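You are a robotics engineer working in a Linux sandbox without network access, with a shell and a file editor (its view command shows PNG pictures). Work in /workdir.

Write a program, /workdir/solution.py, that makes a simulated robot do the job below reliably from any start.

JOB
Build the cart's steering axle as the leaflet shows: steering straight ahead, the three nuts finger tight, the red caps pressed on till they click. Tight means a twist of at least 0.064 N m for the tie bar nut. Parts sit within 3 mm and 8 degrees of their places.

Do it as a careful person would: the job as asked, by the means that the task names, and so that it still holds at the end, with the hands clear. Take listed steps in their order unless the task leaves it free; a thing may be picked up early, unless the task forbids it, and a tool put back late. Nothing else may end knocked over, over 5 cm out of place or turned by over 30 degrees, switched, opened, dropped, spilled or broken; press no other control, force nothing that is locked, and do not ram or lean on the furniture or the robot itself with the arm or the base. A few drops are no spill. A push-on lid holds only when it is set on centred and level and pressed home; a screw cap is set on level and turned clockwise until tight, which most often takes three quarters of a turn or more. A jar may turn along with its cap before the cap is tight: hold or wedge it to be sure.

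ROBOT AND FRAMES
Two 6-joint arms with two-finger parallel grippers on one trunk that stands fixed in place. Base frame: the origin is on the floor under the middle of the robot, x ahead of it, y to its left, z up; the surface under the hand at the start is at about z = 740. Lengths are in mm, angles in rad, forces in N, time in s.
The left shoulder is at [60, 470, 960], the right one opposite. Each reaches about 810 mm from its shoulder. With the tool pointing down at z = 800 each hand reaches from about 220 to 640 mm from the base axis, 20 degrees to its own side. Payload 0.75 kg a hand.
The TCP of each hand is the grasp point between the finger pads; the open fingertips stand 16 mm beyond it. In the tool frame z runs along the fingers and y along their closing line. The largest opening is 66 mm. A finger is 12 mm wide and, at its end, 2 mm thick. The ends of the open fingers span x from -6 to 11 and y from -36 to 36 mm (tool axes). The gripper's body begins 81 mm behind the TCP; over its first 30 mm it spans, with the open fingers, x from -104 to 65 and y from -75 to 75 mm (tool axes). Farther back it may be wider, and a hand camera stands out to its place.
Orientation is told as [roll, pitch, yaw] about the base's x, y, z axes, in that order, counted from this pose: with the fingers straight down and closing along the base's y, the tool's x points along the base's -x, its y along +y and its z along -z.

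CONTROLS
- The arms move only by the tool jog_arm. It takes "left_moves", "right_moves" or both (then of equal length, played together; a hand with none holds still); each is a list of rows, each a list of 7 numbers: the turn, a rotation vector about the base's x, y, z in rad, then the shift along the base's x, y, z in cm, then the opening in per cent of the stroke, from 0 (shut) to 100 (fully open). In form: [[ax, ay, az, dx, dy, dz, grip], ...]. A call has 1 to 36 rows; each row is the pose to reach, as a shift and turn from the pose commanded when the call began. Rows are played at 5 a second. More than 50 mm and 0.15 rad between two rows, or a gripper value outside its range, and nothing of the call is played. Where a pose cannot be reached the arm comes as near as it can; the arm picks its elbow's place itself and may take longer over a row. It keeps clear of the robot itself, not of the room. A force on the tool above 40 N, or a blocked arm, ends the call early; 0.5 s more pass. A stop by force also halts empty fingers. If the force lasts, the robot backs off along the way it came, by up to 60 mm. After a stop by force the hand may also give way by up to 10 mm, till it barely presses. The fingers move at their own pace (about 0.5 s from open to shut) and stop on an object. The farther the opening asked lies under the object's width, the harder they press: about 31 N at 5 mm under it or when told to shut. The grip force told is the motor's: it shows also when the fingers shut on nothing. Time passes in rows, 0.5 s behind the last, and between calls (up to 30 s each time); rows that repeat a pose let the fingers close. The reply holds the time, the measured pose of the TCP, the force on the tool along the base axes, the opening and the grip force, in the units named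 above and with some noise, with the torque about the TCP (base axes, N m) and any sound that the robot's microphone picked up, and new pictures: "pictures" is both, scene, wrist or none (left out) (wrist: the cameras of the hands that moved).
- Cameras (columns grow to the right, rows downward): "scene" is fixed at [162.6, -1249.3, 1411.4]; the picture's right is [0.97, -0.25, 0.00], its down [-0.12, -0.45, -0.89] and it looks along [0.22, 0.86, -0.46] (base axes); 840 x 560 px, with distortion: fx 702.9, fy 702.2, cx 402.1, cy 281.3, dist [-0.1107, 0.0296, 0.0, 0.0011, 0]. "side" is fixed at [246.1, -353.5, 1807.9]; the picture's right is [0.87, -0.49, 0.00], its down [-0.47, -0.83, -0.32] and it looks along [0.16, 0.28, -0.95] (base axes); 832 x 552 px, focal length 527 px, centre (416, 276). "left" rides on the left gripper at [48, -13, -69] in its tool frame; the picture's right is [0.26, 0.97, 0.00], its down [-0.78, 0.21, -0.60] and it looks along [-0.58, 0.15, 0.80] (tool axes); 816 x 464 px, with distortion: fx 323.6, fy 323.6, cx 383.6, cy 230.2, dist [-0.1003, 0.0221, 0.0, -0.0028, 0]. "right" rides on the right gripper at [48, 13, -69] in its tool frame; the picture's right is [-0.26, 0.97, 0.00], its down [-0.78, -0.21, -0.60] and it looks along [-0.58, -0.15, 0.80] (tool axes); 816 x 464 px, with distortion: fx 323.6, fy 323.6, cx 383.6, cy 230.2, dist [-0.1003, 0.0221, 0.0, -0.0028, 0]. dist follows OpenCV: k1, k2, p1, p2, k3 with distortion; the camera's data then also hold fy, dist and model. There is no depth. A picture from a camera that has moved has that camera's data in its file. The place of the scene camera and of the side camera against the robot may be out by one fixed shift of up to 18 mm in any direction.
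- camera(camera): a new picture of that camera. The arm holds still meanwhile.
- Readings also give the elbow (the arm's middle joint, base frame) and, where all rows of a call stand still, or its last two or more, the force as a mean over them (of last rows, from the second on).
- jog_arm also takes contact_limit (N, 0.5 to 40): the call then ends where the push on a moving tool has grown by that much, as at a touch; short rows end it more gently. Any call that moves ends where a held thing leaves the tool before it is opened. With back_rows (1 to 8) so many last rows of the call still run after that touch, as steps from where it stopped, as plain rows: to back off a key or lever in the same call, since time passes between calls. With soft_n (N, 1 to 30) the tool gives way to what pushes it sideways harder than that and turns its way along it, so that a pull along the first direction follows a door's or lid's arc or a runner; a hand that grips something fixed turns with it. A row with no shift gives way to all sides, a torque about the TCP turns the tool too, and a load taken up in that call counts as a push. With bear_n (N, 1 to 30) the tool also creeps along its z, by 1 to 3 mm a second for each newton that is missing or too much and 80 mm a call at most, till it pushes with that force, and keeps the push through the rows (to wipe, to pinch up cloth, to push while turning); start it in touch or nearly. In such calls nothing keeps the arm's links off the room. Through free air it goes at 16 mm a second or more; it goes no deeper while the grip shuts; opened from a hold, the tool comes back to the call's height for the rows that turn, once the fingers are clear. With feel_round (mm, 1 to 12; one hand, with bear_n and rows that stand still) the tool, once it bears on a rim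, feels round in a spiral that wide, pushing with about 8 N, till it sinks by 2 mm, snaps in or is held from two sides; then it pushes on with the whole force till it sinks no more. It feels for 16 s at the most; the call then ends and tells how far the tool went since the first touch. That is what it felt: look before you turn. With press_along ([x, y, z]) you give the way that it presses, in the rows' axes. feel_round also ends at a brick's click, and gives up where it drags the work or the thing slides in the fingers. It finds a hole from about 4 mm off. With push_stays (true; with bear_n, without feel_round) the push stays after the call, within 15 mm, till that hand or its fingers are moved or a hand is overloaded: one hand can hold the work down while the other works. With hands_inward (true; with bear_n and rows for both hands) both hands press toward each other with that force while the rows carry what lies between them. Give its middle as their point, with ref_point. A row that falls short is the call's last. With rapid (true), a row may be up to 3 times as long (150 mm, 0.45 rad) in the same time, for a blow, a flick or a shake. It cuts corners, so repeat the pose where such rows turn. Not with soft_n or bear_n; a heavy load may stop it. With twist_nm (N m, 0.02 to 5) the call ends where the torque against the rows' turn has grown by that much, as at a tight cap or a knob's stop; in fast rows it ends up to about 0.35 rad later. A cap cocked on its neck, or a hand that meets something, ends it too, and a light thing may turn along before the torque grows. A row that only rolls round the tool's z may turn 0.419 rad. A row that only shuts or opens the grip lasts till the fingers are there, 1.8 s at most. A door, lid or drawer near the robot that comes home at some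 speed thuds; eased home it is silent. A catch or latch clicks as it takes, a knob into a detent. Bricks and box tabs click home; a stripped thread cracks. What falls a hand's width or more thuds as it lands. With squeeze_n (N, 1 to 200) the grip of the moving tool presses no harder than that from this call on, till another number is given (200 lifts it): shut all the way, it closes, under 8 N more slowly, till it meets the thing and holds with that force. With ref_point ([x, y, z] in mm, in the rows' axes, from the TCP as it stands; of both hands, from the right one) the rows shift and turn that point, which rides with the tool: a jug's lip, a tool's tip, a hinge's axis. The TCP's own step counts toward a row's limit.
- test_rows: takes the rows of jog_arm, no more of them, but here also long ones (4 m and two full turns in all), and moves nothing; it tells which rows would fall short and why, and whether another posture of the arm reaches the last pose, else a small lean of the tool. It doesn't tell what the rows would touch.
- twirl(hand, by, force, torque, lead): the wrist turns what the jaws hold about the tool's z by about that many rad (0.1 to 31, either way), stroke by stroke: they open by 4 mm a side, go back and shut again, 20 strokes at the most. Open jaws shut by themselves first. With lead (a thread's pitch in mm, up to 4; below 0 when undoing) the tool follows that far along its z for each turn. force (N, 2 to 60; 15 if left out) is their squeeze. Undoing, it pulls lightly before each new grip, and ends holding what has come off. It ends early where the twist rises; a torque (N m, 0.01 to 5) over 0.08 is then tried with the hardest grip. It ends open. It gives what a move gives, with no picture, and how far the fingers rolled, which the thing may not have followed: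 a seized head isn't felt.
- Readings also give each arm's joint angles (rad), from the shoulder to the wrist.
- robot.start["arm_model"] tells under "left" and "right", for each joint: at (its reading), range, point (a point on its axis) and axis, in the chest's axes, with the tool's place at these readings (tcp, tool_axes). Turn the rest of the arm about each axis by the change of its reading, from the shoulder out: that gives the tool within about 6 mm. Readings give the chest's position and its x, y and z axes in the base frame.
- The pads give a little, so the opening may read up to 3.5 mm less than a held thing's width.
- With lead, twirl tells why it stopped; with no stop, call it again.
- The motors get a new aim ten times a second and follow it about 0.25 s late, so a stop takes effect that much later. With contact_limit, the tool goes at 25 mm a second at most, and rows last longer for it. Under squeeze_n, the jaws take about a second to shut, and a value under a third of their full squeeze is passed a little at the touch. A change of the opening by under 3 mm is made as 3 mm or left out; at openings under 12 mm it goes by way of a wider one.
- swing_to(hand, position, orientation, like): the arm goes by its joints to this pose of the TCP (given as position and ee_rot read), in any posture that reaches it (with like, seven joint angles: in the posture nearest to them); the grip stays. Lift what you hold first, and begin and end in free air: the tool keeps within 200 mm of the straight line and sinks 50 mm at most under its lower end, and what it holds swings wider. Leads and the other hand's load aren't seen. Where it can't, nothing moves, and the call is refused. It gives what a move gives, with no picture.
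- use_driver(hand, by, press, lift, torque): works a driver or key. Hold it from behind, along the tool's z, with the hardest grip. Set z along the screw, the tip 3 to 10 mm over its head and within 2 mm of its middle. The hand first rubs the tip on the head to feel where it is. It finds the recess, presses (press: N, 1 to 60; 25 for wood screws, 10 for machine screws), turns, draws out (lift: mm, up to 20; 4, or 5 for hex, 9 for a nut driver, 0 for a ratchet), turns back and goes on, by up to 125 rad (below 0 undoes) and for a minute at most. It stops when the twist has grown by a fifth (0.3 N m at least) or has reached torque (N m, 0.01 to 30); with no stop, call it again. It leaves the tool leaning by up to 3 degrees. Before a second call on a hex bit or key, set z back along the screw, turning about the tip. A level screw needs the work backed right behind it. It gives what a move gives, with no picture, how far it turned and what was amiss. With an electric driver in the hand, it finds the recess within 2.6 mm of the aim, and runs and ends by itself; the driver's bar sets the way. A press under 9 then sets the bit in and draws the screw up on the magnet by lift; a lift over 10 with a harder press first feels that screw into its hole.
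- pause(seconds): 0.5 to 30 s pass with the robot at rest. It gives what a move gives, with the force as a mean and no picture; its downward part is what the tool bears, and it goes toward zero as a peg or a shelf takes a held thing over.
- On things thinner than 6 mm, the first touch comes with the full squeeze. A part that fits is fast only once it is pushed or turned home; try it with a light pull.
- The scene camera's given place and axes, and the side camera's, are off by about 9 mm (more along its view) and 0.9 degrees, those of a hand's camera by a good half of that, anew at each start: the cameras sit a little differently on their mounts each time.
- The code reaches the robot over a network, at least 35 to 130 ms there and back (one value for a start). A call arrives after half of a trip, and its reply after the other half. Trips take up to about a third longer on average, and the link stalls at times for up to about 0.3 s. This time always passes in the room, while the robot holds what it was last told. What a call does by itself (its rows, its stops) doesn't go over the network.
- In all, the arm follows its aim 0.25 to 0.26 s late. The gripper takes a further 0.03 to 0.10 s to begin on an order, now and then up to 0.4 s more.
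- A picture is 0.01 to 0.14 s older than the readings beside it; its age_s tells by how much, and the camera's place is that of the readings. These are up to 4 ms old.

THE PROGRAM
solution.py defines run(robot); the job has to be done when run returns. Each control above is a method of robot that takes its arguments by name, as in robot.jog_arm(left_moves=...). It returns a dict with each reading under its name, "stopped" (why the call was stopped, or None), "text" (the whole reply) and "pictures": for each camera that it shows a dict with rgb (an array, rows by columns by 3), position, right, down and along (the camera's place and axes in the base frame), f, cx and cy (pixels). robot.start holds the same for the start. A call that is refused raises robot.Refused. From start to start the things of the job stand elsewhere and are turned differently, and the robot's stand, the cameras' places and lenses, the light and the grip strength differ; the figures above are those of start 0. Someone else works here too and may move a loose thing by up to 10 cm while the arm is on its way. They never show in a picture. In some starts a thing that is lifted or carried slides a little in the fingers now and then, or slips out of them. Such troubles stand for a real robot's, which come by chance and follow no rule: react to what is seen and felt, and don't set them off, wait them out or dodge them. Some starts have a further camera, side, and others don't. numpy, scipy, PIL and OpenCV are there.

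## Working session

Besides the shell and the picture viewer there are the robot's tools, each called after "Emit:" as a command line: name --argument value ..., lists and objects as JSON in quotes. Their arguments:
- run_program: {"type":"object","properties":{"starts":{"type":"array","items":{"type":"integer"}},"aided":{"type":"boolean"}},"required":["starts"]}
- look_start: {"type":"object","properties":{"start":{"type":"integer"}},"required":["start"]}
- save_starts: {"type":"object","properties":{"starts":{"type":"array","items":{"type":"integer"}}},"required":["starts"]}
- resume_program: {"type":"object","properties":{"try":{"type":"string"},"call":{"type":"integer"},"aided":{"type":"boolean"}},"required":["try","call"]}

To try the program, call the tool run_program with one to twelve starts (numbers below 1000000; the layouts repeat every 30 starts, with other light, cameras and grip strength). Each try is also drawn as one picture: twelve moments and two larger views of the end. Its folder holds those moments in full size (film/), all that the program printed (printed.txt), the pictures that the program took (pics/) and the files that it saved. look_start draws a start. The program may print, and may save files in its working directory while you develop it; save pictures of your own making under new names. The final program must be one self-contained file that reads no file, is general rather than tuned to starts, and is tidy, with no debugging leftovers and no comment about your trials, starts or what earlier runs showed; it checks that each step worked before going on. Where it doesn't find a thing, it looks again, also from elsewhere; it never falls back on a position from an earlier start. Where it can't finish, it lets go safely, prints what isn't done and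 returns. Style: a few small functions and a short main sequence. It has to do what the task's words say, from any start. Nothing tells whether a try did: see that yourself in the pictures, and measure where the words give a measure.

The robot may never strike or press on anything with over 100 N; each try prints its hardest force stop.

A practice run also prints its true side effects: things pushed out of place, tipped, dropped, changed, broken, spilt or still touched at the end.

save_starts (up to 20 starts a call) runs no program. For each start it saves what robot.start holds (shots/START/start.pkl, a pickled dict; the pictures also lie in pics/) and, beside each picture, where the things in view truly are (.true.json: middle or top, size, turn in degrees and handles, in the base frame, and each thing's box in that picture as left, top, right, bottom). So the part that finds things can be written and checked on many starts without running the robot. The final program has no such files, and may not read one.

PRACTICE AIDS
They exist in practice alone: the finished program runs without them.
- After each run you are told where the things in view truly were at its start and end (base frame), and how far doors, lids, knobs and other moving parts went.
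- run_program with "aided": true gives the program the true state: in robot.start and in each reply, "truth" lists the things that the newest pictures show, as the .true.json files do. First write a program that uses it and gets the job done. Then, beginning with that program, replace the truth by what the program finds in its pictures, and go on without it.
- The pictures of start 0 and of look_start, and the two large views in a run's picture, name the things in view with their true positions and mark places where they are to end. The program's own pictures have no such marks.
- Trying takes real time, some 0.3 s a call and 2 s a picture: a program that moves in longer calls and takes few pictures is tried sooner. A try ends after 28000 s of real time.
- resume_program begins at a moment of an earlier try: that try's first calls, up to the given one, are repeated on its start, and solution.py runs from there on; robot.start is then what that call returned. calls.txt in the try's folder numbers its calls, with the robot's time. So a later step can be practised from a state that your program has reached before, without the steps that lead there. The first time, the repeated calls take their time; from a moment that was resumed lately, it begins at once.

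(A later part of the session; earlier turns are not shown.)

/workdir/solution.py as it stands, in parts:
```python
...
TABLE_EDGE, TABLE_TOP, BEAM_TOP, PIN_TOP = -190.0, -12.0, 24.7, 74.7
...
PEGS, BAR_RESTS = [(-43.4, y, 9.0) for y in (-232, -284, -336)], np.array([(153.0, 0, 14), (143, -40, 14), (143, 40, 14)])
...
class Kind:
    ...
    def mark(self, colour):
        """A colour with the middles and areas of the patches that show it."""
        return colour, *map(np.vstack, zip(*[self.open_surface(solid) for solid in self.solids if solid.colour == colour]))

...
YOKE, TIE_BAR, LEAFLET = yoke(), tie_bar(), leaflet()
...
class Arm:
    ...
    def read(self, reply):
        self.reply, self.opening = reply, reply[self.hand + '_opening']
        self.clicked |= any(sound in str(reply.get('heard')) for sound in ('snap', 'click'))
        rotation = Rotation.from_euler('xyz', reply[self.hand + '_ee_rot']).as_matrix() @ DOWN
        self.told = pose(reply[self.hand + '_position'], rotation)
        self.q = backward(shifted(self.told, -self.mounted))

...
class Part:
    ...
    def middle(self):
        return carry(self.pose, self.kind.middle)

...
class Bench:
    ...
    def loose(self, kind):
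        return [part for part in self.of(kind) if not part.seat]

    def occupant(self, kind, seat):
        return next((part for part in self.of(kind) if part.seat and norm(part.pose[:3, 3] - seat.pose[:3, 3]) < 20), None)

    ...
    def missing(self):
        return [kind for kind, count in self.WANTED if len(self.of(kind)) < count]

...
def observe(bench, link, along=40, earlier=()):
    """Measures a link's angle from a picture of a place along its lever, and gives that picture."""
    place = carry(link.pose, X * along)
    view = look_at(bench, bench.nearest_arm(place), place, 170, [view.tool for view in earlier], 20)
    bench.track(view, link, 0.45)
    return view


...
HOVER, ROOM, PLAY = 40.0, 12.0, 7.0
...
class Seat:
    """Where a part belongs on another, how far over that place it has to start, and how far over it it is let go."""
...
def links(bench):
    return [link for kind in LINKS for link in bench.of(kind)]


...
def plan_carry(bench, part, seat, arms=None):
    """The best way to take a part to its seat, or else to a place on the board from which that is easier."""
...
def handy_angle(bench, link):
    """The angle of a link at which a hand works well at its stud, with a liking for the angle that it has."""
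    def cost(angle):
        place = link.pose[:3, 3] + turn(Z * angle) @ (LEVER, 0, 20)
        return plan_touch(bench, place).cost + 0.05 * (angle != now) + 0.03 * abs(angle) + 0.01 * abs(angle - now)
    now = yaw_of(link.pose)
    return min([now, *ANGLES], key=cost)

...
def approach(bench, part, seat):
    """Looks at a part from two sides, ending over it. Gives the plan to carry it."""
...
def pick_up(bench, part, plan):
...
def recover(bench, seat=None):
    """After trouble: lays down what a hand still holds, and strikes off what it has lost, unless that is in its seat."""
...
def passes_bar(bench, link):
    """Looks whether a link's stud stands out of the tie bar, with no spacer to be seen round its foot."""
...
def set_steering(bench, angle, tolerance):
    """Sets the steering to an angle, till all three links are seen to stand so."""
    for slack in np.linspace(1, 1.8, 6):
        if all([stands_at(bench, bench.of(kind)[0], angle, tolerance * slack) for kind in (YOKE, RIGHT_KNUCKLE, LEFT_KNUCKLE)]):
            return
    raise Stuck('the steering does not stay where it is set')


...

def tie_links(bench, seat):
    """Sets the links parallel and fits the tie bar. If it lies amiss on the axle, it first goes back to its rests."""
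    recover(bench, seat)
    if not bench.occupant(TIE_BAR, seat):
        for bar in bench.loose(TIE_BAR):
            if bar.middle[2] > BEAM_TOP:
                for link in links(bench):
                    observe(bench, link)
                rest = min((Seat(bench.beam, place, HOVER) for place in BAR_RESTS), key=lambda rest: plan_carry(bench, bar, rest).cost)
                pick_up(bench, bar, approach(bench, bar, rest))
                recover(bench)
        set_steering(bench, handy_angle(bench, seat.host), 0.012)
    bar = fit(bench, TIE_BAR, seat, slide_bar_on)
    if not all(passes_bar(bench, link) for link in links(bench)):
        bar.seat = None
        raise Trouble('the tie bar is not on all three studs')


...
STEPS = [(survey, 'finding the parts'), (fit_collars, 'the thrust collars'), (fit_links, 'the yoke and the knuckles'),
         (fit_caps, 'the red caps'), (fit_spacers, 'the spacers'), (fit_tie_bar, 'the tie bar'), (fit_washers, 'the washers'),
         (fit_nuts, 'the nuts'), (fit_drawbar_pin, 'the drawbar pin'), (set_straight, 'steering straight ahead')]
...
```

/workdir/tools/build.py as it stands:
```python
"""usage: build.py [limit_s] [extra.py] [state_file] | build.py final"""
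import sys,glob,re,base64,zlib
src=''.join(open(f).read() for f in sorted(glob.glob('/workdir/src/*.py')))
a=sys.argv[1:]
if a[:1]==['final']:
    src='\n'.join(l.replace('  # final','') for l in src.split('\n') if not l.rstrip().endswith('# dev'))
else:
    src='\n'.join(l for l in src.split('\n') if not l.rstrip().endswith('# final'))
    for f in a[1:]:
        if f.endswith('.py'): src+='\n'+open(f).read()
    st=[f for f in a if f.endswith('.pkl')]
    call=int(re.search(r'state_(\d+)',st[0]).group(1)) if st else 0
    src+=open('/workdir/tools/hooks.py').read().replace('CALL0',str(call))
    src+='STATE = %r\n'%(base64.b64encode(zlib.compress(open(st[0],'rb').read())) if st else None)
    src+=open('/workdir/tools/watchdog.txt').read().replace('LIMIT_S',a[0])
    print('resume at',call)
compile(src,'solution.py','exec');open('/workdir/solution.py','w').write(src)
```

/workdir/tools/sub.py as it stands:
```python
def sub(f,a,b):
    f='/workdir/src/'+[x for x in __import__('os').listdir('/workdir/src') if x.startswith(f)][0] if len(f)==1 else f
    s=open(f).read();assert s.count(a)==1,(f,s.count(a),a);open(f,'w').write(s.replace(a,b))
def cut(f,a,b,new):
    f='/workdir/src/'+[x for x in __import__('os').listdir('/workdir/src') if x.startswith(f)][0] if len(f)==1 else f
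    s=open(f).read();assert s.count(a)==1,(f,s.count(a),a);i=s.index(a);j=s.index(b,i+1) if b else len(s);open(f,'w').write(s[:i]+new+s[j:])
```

View /workdir/v/a.png

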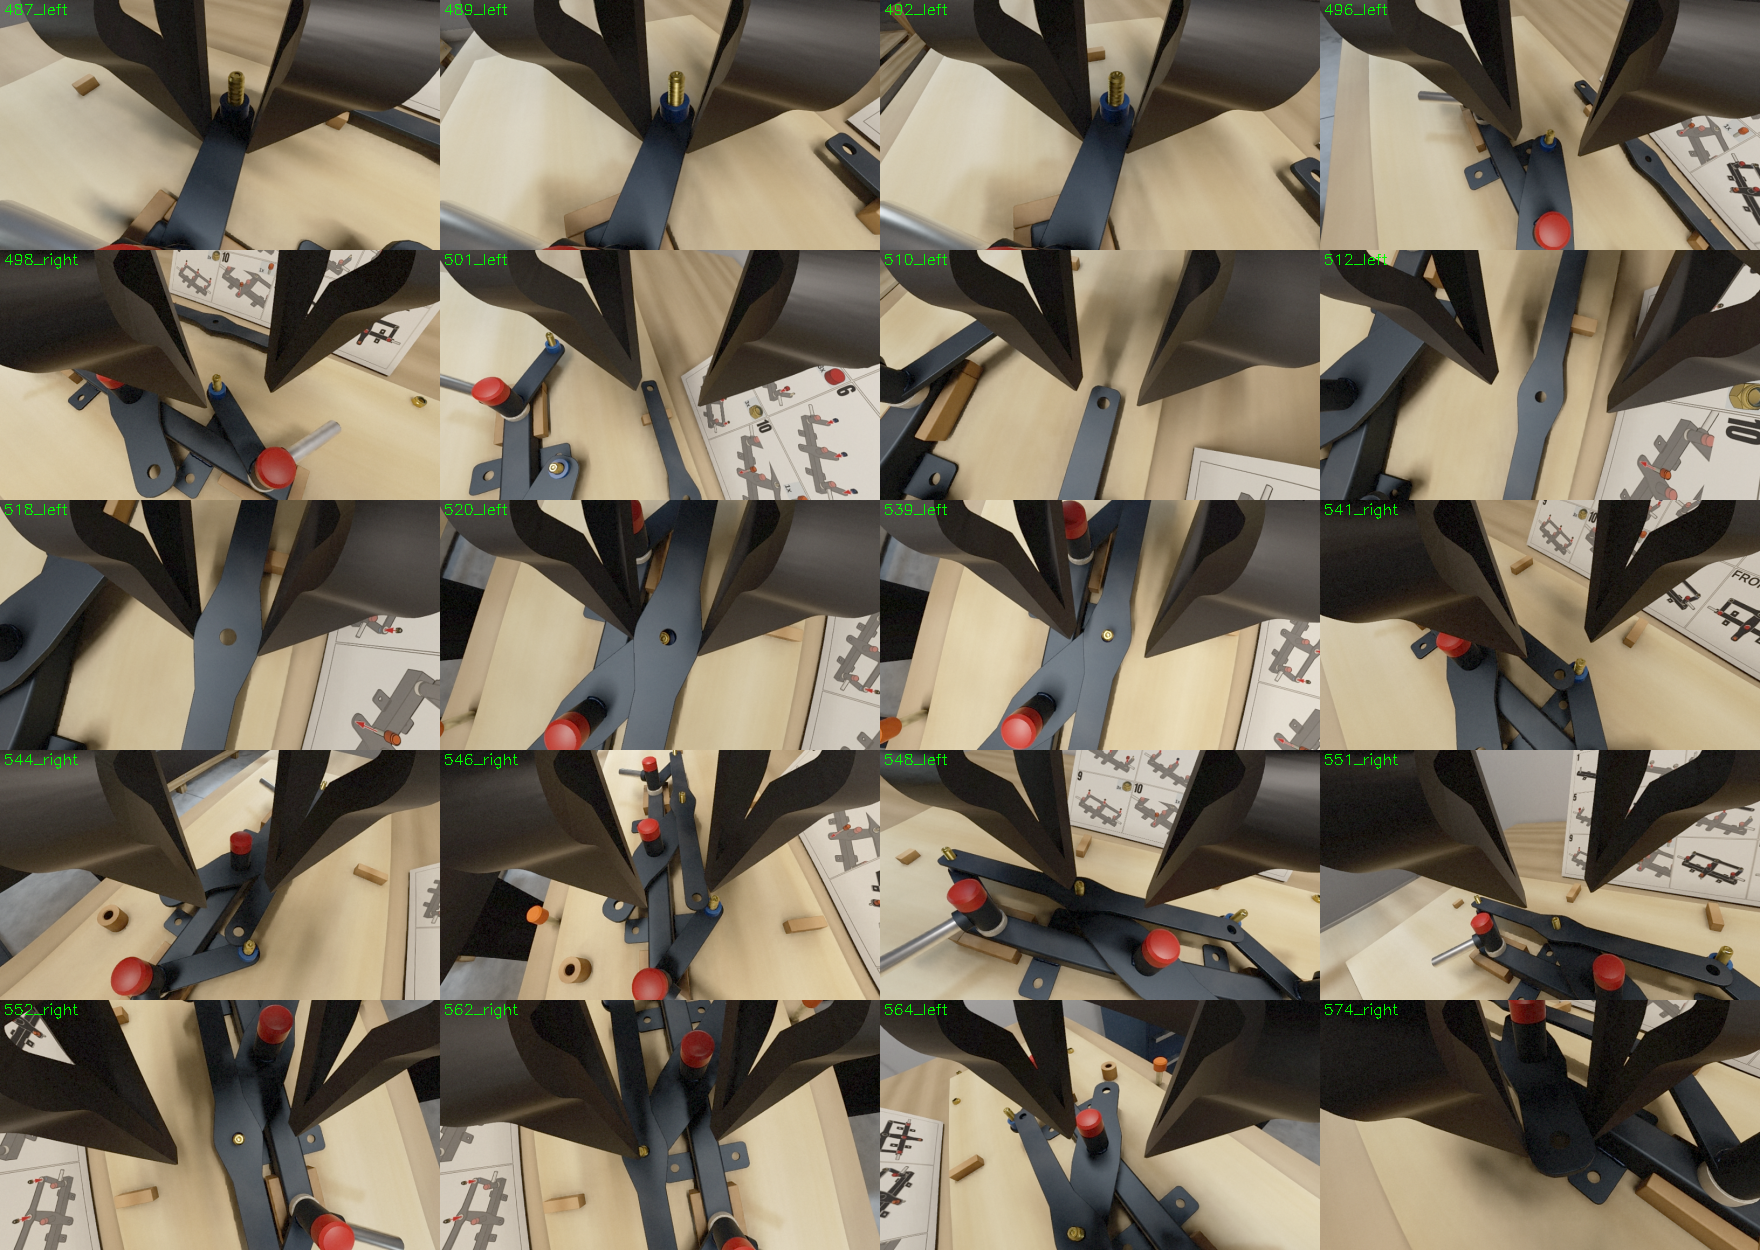

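```bash
cd /workdir && sed -n '/^def rested/,/^def refine/p' src/f_* | cut -c1-160; sed -n '/^def locate/,/^def sightings/p' src/f_* | cut -c1-160;  sed -n '/^class Bench/,$p' src/f_* | grep -v "# dev" | cut -c1-160
```

```text
def rested(kind, poses, relief):
    return shifted(poses, -relief.clearance(carry(poses, kind.skin))[..., None] * Z)


def search(kind, guess, spread, tilts, patches, relief):
    """The pose near a guessed middle, at rest with about one of these tilts, that agrees best with the pictures."""
    random, count = np.random.default_rng(0), 500 if kind.turns > 1 else 2500
    first, last = random.uniform(-np.pi, np.pi, (2, count)) * (0.07 if kind is LEAFLET else 1)
    rotations = Rotation.from_euler('ZYZ', np.c_[first, random.choice(tilts, count), last]).as_matrix()
    poses = rested(kind, posed(kind, guess + random.normal(0, spread / 2, (count, 3)), rotations), relief)
    shift, angle, free = spread / 3, 0.35, Z if len(tilts) == 1 else 1
    for _ in range(9):
        overlap, area = agreement(kind, poses, patches)
        afloat = abs(relief.clearance(carry(poses, kind.skin)))
        best = poses[np.argsort(0.025 * afloat.clip(0, 8) * area.mean() - overlap)[:20]]
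        shift, angle, children = shift * 0.7, angle * 0.72, best[(random.random(200) ** 2 * 20).astype(int)]
        middles = carry(children, [kind.middle])[:, 0] + random.normal(0, shift, (200, 3)) * (1, 1, 0.5)
        children = posed(kind, middles, turn(random.normal(0, angle, (200, 3)) * free) @ children[:, :3, :3])
        floating = 0 if len(tilts) == 1 else 80
        poses = np.concatenate([best, children[:floating], rested(kind, children[floating:], relief)])
    return best[0]


def fit_edges(bodies, views, scene, spread, reaches):
    """Fits the values that place some bodies to their edges. Gives the values and the share of the edges that fits."""
    values = np.zeros(len(spread))
    for reach in reaches:
        placed = bodies(values)
        edges = [(view, rank, view.edges(*body, scene + placed, reach)) for view in views for rank, body in enumerate(placed)]

        def misses(values):
            placed = bodies(values)
            return np.concatenate([view.misses(found, placed[rank][1]) for view, rank, found in edges])
        values = solve(misses, values, 0, np.maximum(spread, 1e-4), max(reach / 3, 0.6), 5)[0]
    return values, np.exp(-misses(values) ** 2).sum() / max(sum(len(found[0]) for *_, found in edges), 12)


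def refine(kind, T, views, scene, spread, reaches, frame=None):
def locate(kind, guess, spread, views, scene, relief):
    """A part's pose near a guessed middle, how well it agrees with the pictures (up to 1) and how much of them it explains."""
    patches, found = [Patch(view, guess, kind.radius + 1.5 * spread, scene) for view in views], []
    for tilts in kind.rests + [kind.slants]:
        level = len(tilts) == 1
        T = search(kind, guess, spread, tilts, patches, relief)
        spreads = [3, 3, 0.4, 0, 0, 0.3] if level else [3, 3, 1.5] + [3 / kind.radius] * 3
        T, share = refine(kind, T, views, scene, spreads, (5, 3, 2) if kind.turns > 1 else (12, 6, 3, 2))
        overlap, area = agreement(kind, T[None], patches)[:, 0]
        merit = max(overlap, 0) * (share + 0.3) * (1.1 if level else 1)
        if kind is NUT and T[2, 2] > 0.7:
            merit *= 2 if shows_nylon(T, views) else 0.5
        if level or propped(kind, T, relief):
            found.append((T, max(overlap / max(area, 1), 2 * share - 1 if kind is WASHER else -1), merit))
        if found[0][1] < -0.3:
            break
    T, score, merit = max(found, key=lambda entry: entry[2])
    if kind is NUT:
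        spot = carry(T, kind.middle) + np.mgrid[-4:5, -4:5, 0:1].T[0]
        score = min(score, 25 * np.mean([np.median(view.sample(view.glitter, view.pixels(spot))) for view in views]) - 0.6)
    return squared(kind, right_way_round(kind, T, views)), score, merit


def sightings(colour, height, views, scene):
class Bench:
    """The jig and the parts that have been found."""
    WANTED = [(TIE_BAR, 1), (YOKE, 1), (LEFT_KNUCKLE, 1), (RIGHT_KNUCKLE, 1), (DRAWBAR_PIN, 1), (CAP, 3), (SPACER, 3),
              (WASHER, 3), (COLLAR, 3), (NUT, 3)]

    def __init__(self, arms):
        self.arms, self.views, self.beam, self.lost = arms, [], Part(BEAM, np.eye(4)), np.zeros(3)
        self.parts, self.avoided, self.misfits = [Part(LEAFLET, pose((205, -80, 0)))], [], 0

    def of(self, kind):
        return [part for part in self.parts if part.kind is kind]

    @property
    def tied(self):
        return any(bar.seat for bar in self.of(TIE_BAR))

    def loose(self, kind):
        return [part for part in self.of(kind) if not part.seat]

    def occupant(self, kind, seat):
        return next((part for part in self.of(kind) if part.seat and norm(part.pose[:3, 3] - seat.pose[:3, 3]) < 20), None)

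    def nearest_arm(self, place):
        return min(self.arms, key=lambda arm: norm(place - arm.shoulder) + 25 * arm.parked)

    def strike_off(self, part):
        self.parts = [other for other in self.parts if other is not part]
        self.lost = part.middle * (1, 1, 0)

    def scene(self, *without):
        left_out = [*without] + [arm.load for arm in self.arms]
        return [(JIG, np.eye(4))] + [(part.kind.solids, part.pose) for part in self.parts if part not in left_out]

    def relief(self, *without):
        return Relief(self.scene(*without)[1:], JIG_RELIEF)

    def ground(self, *without):
        """The relief on which loose parts lie, under the axle as well as beside it."""
        return self.relief(*without, *[part for part in self.parts if part.seat])

    def covers(self, part, margin):
        """Whether the axle hangs over a part on the board, so that lifting the part would hook it."""
        axle = Relief([(other.kind.solids, other.pose) for other in self.parts if other.seat])
        return part.middle[2] < BEAM_TOP and axle.under(carry(part.pose, part.kind.skin), margin).max() > BEAM_TOP + 9

    def missing(self):
        return [kind for kind, count in self.WANTED if len(self.of(kind)) < count]

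    def swing(self, link, angle):
        """Notes a link's angle, and with that the places of what rides on it or is tied to it."""
        fitted = [part for part in self.parts if part.seat]
        for part in fitted:
            if part is link or (self.tied and link.kind in LINKS and part.kind in LINKS):
                play = 0 if part is link else 0.02
                part.pose = pose(part.pose[:3, 3], turn(Z * np.clip(yaw_of(part.pose), angle - play, angle + play)))
        for part in fitted:
            part.pose = pose(part.seat.pose[:3, 3], part.pose[:3, :3])

    @contextlib.contextmanager
    def swung(self, link, angle):
        """Supposes for a while that a link stands at an angle."""
        poses = [part.pose for part in self.parts]
        self.swing(link, angle)
        yield
        for part, T in zip(self.parts, poses):
            part.pose = T

    def likeliest_angle(self, view, link, sweep):
        """The angle of a link, within a sweep of the last known, at which the axle looks most like a picture."""
        moving = [part for part in self.parts
                  if part.seat and (link in (part, part.seat.host) or self.tied and part.kind not in (COLLAR, CAP))]
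        pixels = view.distort(SCREEN)
        shown, channels = view.inside(pixels), view.colours(pixels)
        rays = view.rays(SCREEN[shown])
        free = np.isinf(cast(view.eye, rays, view.fingers)[0])
        evidence = {colour: TESTS[colour](*channels)[shown][free].clip(-1, 1) for colour in ('black', 'brass', 'blue')}
        evidence |= dict.fromkeys([*WOODS, 'stand', 'white', 'red'], -evidence['black'])
        still = [(JIG, np.eye(4))] + [(part.kind.solids, part.pose) for part in self.parts if part not in moving]
        behind, ground = cast(view.eye, rays[free], still)

        def likeness(angle):
            with self.swung(link, angle):
                far, met = cast(view.eye, rays[free], [(part.kind.solids, part.pose) for part in moving])
            met = np.where(far < behind, met, ground)
            return sum(values[met == colour].sum() for colour, values in evidence.items()) - 40 * abs(angle - now)
        now, count = yaw_of(link.pose), round(sweep / 0.05)
        rough = max(now + 0.05 * np.arange(-count, count + 1), key=likeness)
        return max(rough + np.array([-0.017, 0, 0.017]), key=likeness)

    def track(self, view, host, sweep=0.15):
        """Measures how a host has swung, if it is a link. Gives the shift by which this view sees the whole axle displaced."""
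        if host.kind in LINKS:
            self.swing(host, self.likeliest_angle(view, host, sweep))
        angle = yaw_of(host.pose)

        def bodies(values):
            self.swing(host, angle + values[3])
            return [(part.kind.solids, shifted(part.pose, values[:3]))
                    for part in [self.beam] + self.parts if part.seat or part is self.beam]
        scene = [(JIG[:1], np.eye(4))] + [(part.kind.solids, part.pose) for part in self.parts if not part.seat]
        values, share = fit_edges(bodies, [view], scene, [1, 1, 0.5, 0.05], (10, 5, 3, 2) if host.kind in LINKS else (5, 3, 2))
        self.swing(host, angle + values[3])
        self.misfits = self.misfits + 1 if share < 0.2 else 0
        if self.misfits > 7:
            raise Stuck('the axle no longer stands as it was built')
        return values[:3]

    def sight(self, view, seat):
        """A seat's place as a view shows it: by the whole axle, and then by the seat's own stud if it has one."""
        shift = self.track(view, seat.host)
        if seat.on_stud:
            scene = [([solid for solid in part.kind.solids if solid is not STUD], shifted(part.pose, shift * bool(part.seat)))
                     for part in self.parts]
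            own, _ = fit_edges(lambda by: [([STUD], shifted(seat.host.pose, shift + by))], [view], [(JIG, pose(shift))] + scene,
                               [1.2, 1.2, 0.3], (7, 4, 2.5))
            shift = shift + own
        return seat.pose[:3, 3] + shift

    def identify(self, kinds, place, spread, views):
        """The part of one of these kinds that the views show best at a place, and how well they agree with it."""
        scene, relief = self.scene(), self.ground()
        views = best_views(views, place, scene, 3)
        if len(views) < 2:
            return None, -1
        T, score, _, kind = max(((*locate(kind, place, spread, views, scene, relief), kind) for kind in kinds), key=lambda entry: entry[2])
        part = Part(kind, T)
        return part, -1 if part.middle[0] < TABLE_EDGE + 5 or Relief(scene[1:2]).under(part.middle, 24) > TABLE_TOP else score

    def admit(self, part):
        new = (part.kind in self.missing() and all(norm(part.middle - other.middle) > 10 for other in self.parts)
               and all(norm(part.middle - place) > 25 for place in self.avoided))
        self.parts += [part] * new
        return new

    def find(self, kind, views):
        """Looks in these views for the missing parts of a kind and admits those that are plain. Gives the doubtful ones, the best first."""
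        doubtful, spread = [], 40 if kind.turns == 1 else 30 if kind is DRAWBAR_PIN else 12
        places = [(np.add(place, kind.middle), 6) for place in {TIE_BAR: BAR_RESTS[:1], WASHER: PEGS}.get(kind, [])]
        if kind in self.missing():
            places += [(place, spread) for place in sightings(kind.colour, 30 if kind is DRAWBAR_PIN else 5, views, self.scene())[:8]]
        for place, spread in places:
            if kind in self.missing():
                rivals = [rival for rival in self.missing() if rival is kind or (rival.colour == kind.colour and spread > 6)]
                part, score = self.identify(rivals, place, spread, views)
                if score > 0.45:
                    self.admit(part)
                elif score > 0.1:
                    doubtful.append((score, part))
        return [part for _, part in sorted(doubtful, key=lambda entry: -entry[0])]

    def find_leaflet(self):
        guess, scene = LEAFLET.middle + (240, -30, 0), self.scene()[:1]
        views = [best_views(self.views, np.array([225.0, y, 10.0]), scene, 2) for y in (-300, -150, 0, 150, 250)]
        patches = [Patch(view, guess * (1, 1, 0) - 70 * X, 400, scene) for view in dict.fromkeys(sum(views, []))]
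        self.of(LEAFLET)[0].pose = search(LEAFLET, guess, 130, [0], patches, Relief([]))
```

```bash
cd /workdir && n=$(grep -n "not on all three" runs/031_start149/printed.txt | cut -d: -f1); sed -n "$((n-30)),$((n+24))p" runs/031_start149/printed.txt | cut -c1-150; sed -n 495,560p runs/032_start162/calls.txt | awk '{printf "%s:%s ",$1,$2}'
```

```text
[478 955s] bar 0 0 [ 2.06  1.47  8.5   0.55 -0.17 -0.03] [-0.5, -2.0, 4.0]
[480 957s] bar 0.045 0.0 [ 2.16  1.63  8.55  0.46 -0.33 -0.03] [-1.3, -2.2, 5.0]
[482 959s] bar -0.045 0.0 [ 2.79  1.42  8.38  0.63 -0.62  0.11] [0.5, 0.0, 2.8]
[483 960s] bar 0.0 0.0 [ 3.3   2.02  8.06  0.43 -0.5   0.16] [-3.5, -3.1, 1.5]
[485 962s] bar 0.045 0.017 [ 3.07  2.42  8.39  0.71 -0.46 -0.16] [-0.5, -1.4, 3.5]
[487 964s] bar -0.045 0.017 [ 3.13  2.21  8.32  0.74 -0.66  0.04] [0.7, -1.0, 1.9]
[489 966s] bar 0.0 0.017 [ 2.33  1.55  8.3   0.59 -0.44 -0.07] [-1.2, -1.0, 4.0]
[491 968s] bar 0.045 -0.017 [ 1.93  0.84  8.28  0.6  -0.46  0.22] [0.4, -1.5, 2.4]
[493 970s] bar -0.045 -0.017 [ 2.01  0.42  8.11  0.28 -0.26  0.1 ] [-0.2, -1.6, 0.9]
[495 972s] bar 0.0 -0.017 [ 2.99  1.56  8.17  0.4  -0.56  0.07] [0.6, -1.2, 2.3]
[497 974s] bar 0.09 0 [ 2.14  1.54  8.4   0.37 -0.44 -0.12] [-1.1, -0.5, 1.6]
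[499 976s] bar -0.09 0 [ 1.44  1.21  3.77  0.17  0.18 -0.04] [-0.6, -1.8, -0.4]
[500 977s] down 0 [ 1.65  1.38  0.32  0.16  0.28 -0.07] [-2.3, -2.2, 1.7]
[503 981s] track yoke 0.51 [ 0.24 -0.28  0.37] -62.6
[503 981s] seat tie bar 0.38 0.65 [-0.14  0.14  3.21]
[504 984s] track right knuckle 0.68 [ 0.2  -1.27 -0.26] -61.3
[504 984s] track right knuckle 0.68 [ 0.2  -1.26 -0.26] -61.3
[504 984s] passes right knuckle 1.0 0.0
[505 986s] track yoke 0.59 [-0.19 -0.33 -0.24] -62.3
[505 986s] track yoke 0.59 [-0.19 -0.33 -0.24] -62.3
[505 986s] passes yoke 1.0 0.0
[507 993s] track left knuckle 0.43 [ 0.66 -0.41  0.41] -59.2
[507 993s] track left knuckle 0.41 [0.64 0.58 0.4 ] -65.8
[507 993s] passes left knuckle 0.0 0.0625
[508 998s] track left knuckle 0.53 [-0.31 -0.38  0.06] -61.5
[508 998s] track left knuckle 0.53 [-0.3  -0.47  0.04] -63.5
[508 998s] passes left knuckle 0.0 0.0
[509 1002s] track left knuckle 0.39 [ 0.29 -0.31  0.49] -61.9
[509 1002s] track left knuckle 0.47 [ 0.1  -0.34  0.54] -63.1
[509 1002s] passes left knuckle 0.0 0.0
Trying again, as the tie bar is not on all three studs.
[511 1009s] track right knuckle 0.46 [ 0.13 -0.32  0.53] -61.9
[512 1011s] track yoke 0.53 [ 0.31 -0.21  0.33] -63.1
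[514 1018s] track left knuckle 0.54 [ 0.78 -0.11  0.69] -53.3
[517 1029s] examine tie bar 0.34 [ 37.16 -71.33  48.67] moved [ 1.62  0.55 -0.03] tilt 0
[517 1029s] plan right 4.4 True [143. -40.  14.] tilt 19
[520 1034s] at grasp [ 0.24 -0.4   0.3   0.01 -0.09  0.06]
[521 1035s] gripped [ 0.13 -0.4  -0.3   0.01 -0.09  0.07] 33.3 of 34.5
[522 1037s] in hand 0.92 33.3 [ 0.15 -0.65  0.01] [-0.25 -0.21 -0.2 ]
[527 1043s] set down [ 0.32  1.1  -0.65 -0.02  0.01 -0.05]
[530 1048s] examine tie bar 0.58 [143.75 -40.28  15.76] moved [ 0.19 -0.65 -0.03] tilt 0
[530 1048s] MARK set_steering
[531 1050s] track yoke 0.6 [-0.11 -0.3   0.32] -63.4
[532 1052s] track right knuckle 0.56 [ 0.1  -0.71  0.02] -62.0
[536 1058s] at grasp [-1.93 -0.67 -2.04 -0.34  0.5  -0.16]
[539 1061s] gripped [ 1.36  0.7   0.62 -0.36 -0.1   0.8 ] 22.1 of 22.0
[540 1062s] track right knuckle 0.4 [ 0.51 -0.87 -0.37] -61.9
[540 1062s] steer -63.1 [2.4, 0.8, 1.0] 21.6
[541 1063s] track right knuckle 0.36 [ 0.78 -0.74 -0.09] -63.4
[541 1063s] steer -64.4 [3.8, 1.8, 0.2] 21.6
[546 1076s] track left knuckle 0.57 [ 0.66 -0.27  0.41] -52.4
[550 1082s] at grasp [-1.1   0.62 -0.39  0.17  0.34 -0.14]
[551 1084s] gripped [-0.61  0.31 -0.39  0.26  0.4  -0.14] 21.4 of 22.0
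[552 1085s] track left knuckle 0.41 [ 0.48 -0.48  0.35] -60.8
[552 1085s] steer -61.4 [0.2, -0.4, 1.4] 21.4
495:983.5 496:986.9 497:989.0 498:992.3 499:996.1 500:1000.5 501:1003.0 502:1004.2 503:1005.1 504:1006.1 505:1007.1 506:1008.7 507:1009.5 508:1010.5 509:1012.1 510:1013.9 511:1017.7 512:1022.3 513:1027.2 514:1030.6 515:1031.8 516:1032.9 517:1033.9 518:1034.9 519:1035.9 520:1037.5 521:1038.5 522:1039.7 523:1040.9 524:1042.1 525:1043.7 526:1045.3 527:1047.9 528:1050.2 529:1051.5 530:1052.7 531:1053.7 532:1054.7 533:1056.4 534:1057.8 535:1059.0 536:1060.2 537:1061.4 538:1062.6 539:1063.8 540:1065.1 541:1066.3 542:1067.5 543:1068.7 544:1069.9 545:1071.2 546:1072.4 547:1073.6 548:1074.8 549:1076.1 550:1077.7 551:1079.4 552:1082.7 553:1086.1 554:1087.9 555:1089.3 556:1090.5 557:1092.2 558:1094.3 559:1098.2 560:1101.6 
```

```bash
cd /workdir && python3 - <<'E'
exec(open('tools/sub.py').read())
cut('k',"def tie_links(bench, seat):","        set_steering(bench, handy_angle(bench, seat.host), 0.012)",'''def take_bar_off(bench, seat):
    """Takes the tie bar back to its rests if it lies amiss on the axle. If it has gone missing, the middle stud tells whether it does."""
    if TIE_BAR in bench.missing() and passes_bar(bench, seat.host):
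        bench.parts.append(Part(TIE_BAR, seat.pose))
    for bar in bench.loose(TIE_BAR):
        if bar.middle[2] > BEAM_TOP:
            for link in links(bench):
                observe(bench, link)
            rest = min((Seat(bench.beam, place, HOVER) for place in BAR_RESTS), key=lambda rest: plan_carry(bench, bar, rest).cost)
            pick_up(bench, bar, approach(bench, bar, rest))
            recover(bench)


def tie_links(bench, seat):
    """Sets the links parallel and fits the tie bar."""
    recover(bench, seat)
    if not bench.occupant(TIE_BAR, seat):
        take_bar_off(bench, seat)
''')
E
cat > tools/sv.py <<'E'
STEPS[1:] = [(lambda bench: mark(bench, 'surveyed'), 'x')]
E
python3 tools/build.py 1500 tools/sv.py
```

```text
resume at 0
```

Emit:
resume_program --try "032_start162" --call 2

```text
start 162: the program ran to its end; ended at 2 s after 0 calls; force stops 0; side effects: none; picture: runs/033_start162/film.png
truly, at the start (base frame, mm): left steering knuckle middle [536.0, 283.0, 768.0], turned -31.0 degrees; right steering knuckle middle [493.0, -272.0, 768.0], turned -23.0 degrees; steering yoke middle [436.0, -454.0, 762.0], turned 71.0 degrees; steering tie bar middle [581.0, 0.0, 768.0], turned -90.0 degrees; thrust collar middle [530.0, 189.0, 756.0], turned 30.0 degrees; link spacer middle [331.0, 298.0, 757.0], turned 12.0 degrees; tie bar washer middle [385.0, -232.0, 762.0], turned -90.0 degrees; thrust collar middle [505.0, 37.0, 756.0], turned 157.0 degrees; link spacer middle [547.0, 110.0, 757.0], turned 65.0 degrees; tie bar washer middle [385.0, -284.0, 762.0], turned -90.0 degrees; thrust collar middle [450.0, 372.0, 756.0], turned -20.0 degrees; link spacer middle [452.0, 418.0, 757.0], turned -74.0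 degrees; tie bar washer middle [385.0, -336.0, 762.0], turned -90.0 degrees; drawbar pin middle [279.0, -64.0, 762.0], turned 131.0 degrees; tie bar nut middle [596.0, -445.0, 744.0], turned 102.0 degrees; kingpin cap middle [298.0, 233.0, 759.0], turned -137.0 degrees
truly, at the end (base frame, mm): left steering knuckle middle [536.0, 283.0, 768.0], turned -31.0 degrees; right steering knuckle middle [493.0, -272.0, 768.0], turned -23.0 degrees; steering yoke middle [436.0, -454.0, 762.0], turned 71.0 degrees; steering tie bar middle [581.0, 0.0, 768.0], turned -90.0 degrees; thrust collar middle [530.0, 189.0, 756.0], turned 30.0 degrees; link spacer middle [331.0, 298.0, 757.0], turned 12.0 degrees; tie bar washer middle [385.0, -232.0, 762.0], turned -90.0 degrees; thrust collar middle [505.0, 37.0, 756.0], turned 157.0 degrees; link spacer middle [547.0, 110.0, 757.0], turned 65.0 degrees; tie bar washer middle [385.0, -284.0, 762.0], turned -90.0 degrees; thrust collar middle [450.0, 372.0, 756.0], turned -20.0 degrees; link spacer middle [452.0, 418.0, 757.0], turned -74.0 degrees; tie bar washer middle [385.0, -336.0, 762.0], turned -90.0 degrees; drawbar pin middle [279.0, -64.0, 762.0], turned 131.0 degrees; tie bar nut middle [596.0, -445.0, 744.0], turned 102.0 degrees; kingpin cap middle [298.0, 233.0, 759.0], turned -137.0 degrees
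Traceback (most recent call last):
  File "solution.py", line 2372, in run
    try: _inner_run(Counted(robot))
         ~~~~~~~~~~^^^^^^^^^^^^^^^^
  File "solution.py", line 2271, in run
    bench = Bench([Arm(robot, 'right'), Arm(robot, 'left')]) if not STATE else resumed(robot)  # dev
                   ~~~^^^^^^^^^^^^^^^^
  File "solution.py", line 580, in __init__
    self.mount = self.look().mount
                 ~~~~~~~~~^^
  File "solution.py", line 2308, in _look
    v = _look0(s); v.call, v.hand = CALLS[0], s.hand; LOG['views'].append(dumps(v)); return v
  File "solution.py", line 658, in look
    self.play([self.command], pictures='wrist')
               ^^^^^^^^^^^^
AttributeError: 'Arm' object has no attribute 'command'
real s 0 cpu s 1
```

Emit:
run_program --starts '[162]' --aided true

```text
start 162: the program ran to its end; ended at 137 s after 38 calls; force stops 0; side effects: none; picture: runs/034_start162/film.png
truly, at the start (base frame, mm): left steering knuckle middle [536.0, 283.0, 768.0], turned -31.0 degrees; right steering knuckle middle [493.0, -272.0, 768.0], turned -23.0 degrees; steering yoke middle [436.0, -454.0, 762.0], turned 71.0 degrees; steering tie bar middle [581.0, 0.0, 768.0], turned -90.0 degrees; thrust collar middle [530.0, 189.0, 756.0], turned 30.0 degrees; link spacer middle [331.0, 298.0, 757.0], turned 12.0 degrees; tie bar washer middle [385.0, -232.0, 762.0], turned -90.0 degrees; thrust collar middle [505.0, 37.0, 756.0], turned 157.0 degrees; link spacer middle [547.0, 110.0, 757.0], turned 65.0 degrees; tie bar washer middle [385.0, -284.0, 762.0], turned -90.0 degrees; thrust collar middle [450.0, 372.0, 756.0], turned -20.0 degrees; link spacer middle [452.0, 418.0, 757.0], turned -74.0 degrees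; tie bar washer middle [385.0, -336.0, 762.0], turned -90.0 degrees; drawbar pin middle [279.0, -64.0, 762.0], turned 131.0 degrees; tie bar nut middle [596.0, -445.0, 744.0], turned 102.0 degrees; kingpin cap middle [298.0, 233.0, 759.0], turned -137.0 degrees
truly, at the end (base frame, mm): left steering knuckle middle [536.0, 283.0, 768.0], turned -31.0 degrees; right steering knuckle middle [493.0, -272.0, 768.0], turned -23.0 degrees; steering yoke middle [436.0, -454.0, 762.0], turned 71.0 degrees; steering tie bar middle [581.0, 0.0, 768.0], turned -90.0 degrees; thrust collar middle [530.0, 189.0, 756.0], turned 30.0 degrees; link spacer middle [331.0, 298.0, 757.0], turned 12.0 degrees; tie bar washer middle [385.0, -232.0, 762.0], turned -90.0 degrees; thrust collar middle [505.0, 37.0, 756.0], turned 157.0 degrees; link spacer middle [547.0, 110.0, 757.0], turned 65.0 degrees; tie bar washer middle [385.0, -284.0, 762.0], turned -90.0 degrees; thrust collar middle [450.0, 372.0, 756.0], turned -20.0 degrees; link spacer middle [452.0, 418.0, 757.0], turned -74.0 degrees; tie bar washer middle [385.0, -336.0, 762.0], turned -90.0 degrees; drawbar pin middle [279.0, -64.0, 762.0], turned 131.0 degrees; tie bar nut middle [596.0, -445.0, 744.0], turned 102.0 degrees; kingpin cap middle [298.0, 233.0, 759.0], turned -137.0 degrees
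[34 101s] identify tie bar [153.  -0.] [153.   0.  16.] 0.65 0
[34 101s] identify left knuckle [132. 268.] [109. 284.  16.] 0.77 0
[34 101s] identify right knuckle [  42. -248.] [  65. -270.   16.] 0.69 0
[34 101s] identify yoke [   6. -452.] [   7. -453.   11.] 0.85 9
[34 101s] identify drawbar pin [-150.  -68.] [-149.  -64.   10.] 0.67 0
[34 101s] identify red cap [102. -38.] [102. -37.   7.] 0.91 0
[34 101s] identify red cap [78. 82.] [77. 81.  6.] 0.9 0
[34 101s] identify red cap [-126.  232.] [-130.  233.    7.] 0.93 0
[34 101s] identify spacer [120. 112.] [119. 110.   5.] 0.47 0
[34 101s] identify spacer [-96. 298.] [-97. 298.   5.] 0.16 0
[34 101s] identify spacer [ 30. 424.] [ 24. 418.   5.] 0.69 0
[36 125s] examine spacer 0.8 [-96.65 297.81   5.11] moved [ 0.23 -0.34 -0.06] tilt 0
[36 125s] identify washer [ -43. -232.] [ -43. -232.   10.] 0.9 0
[36 125s] identify washer [ -43. -284.] [ -43. -284.   10.] 0.9 0
[36 125s] identify washer [ -43. -336.] [ -43. -336.   10.] 0.91 0
[36 125s] identify thrust collar [78. 40.] [77. 37.  4.] 0.91 0
[36 125s] identify thrust collar [ 24. 376.] [ 22. 372.   4.] 0.67 0
[36 125s] identify thrust collar [102. 190.] [102. 189.   4.] 0.92 0
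[36 125s] identify nut [ 162. -290.] [ 165. -288.    4.] 0.75 180
[36 125s] identify nut [ -84. -260.] [ -83. -260.    4.] 0.78 0
[36 125s] identify nut [ 168. -446.] [ 168. -445.   -8.] 0.72 0
[36 125s] MARK surveyed
The steering axle is built.
[38 137s] MARK end
real s 122 cpu s 38
```

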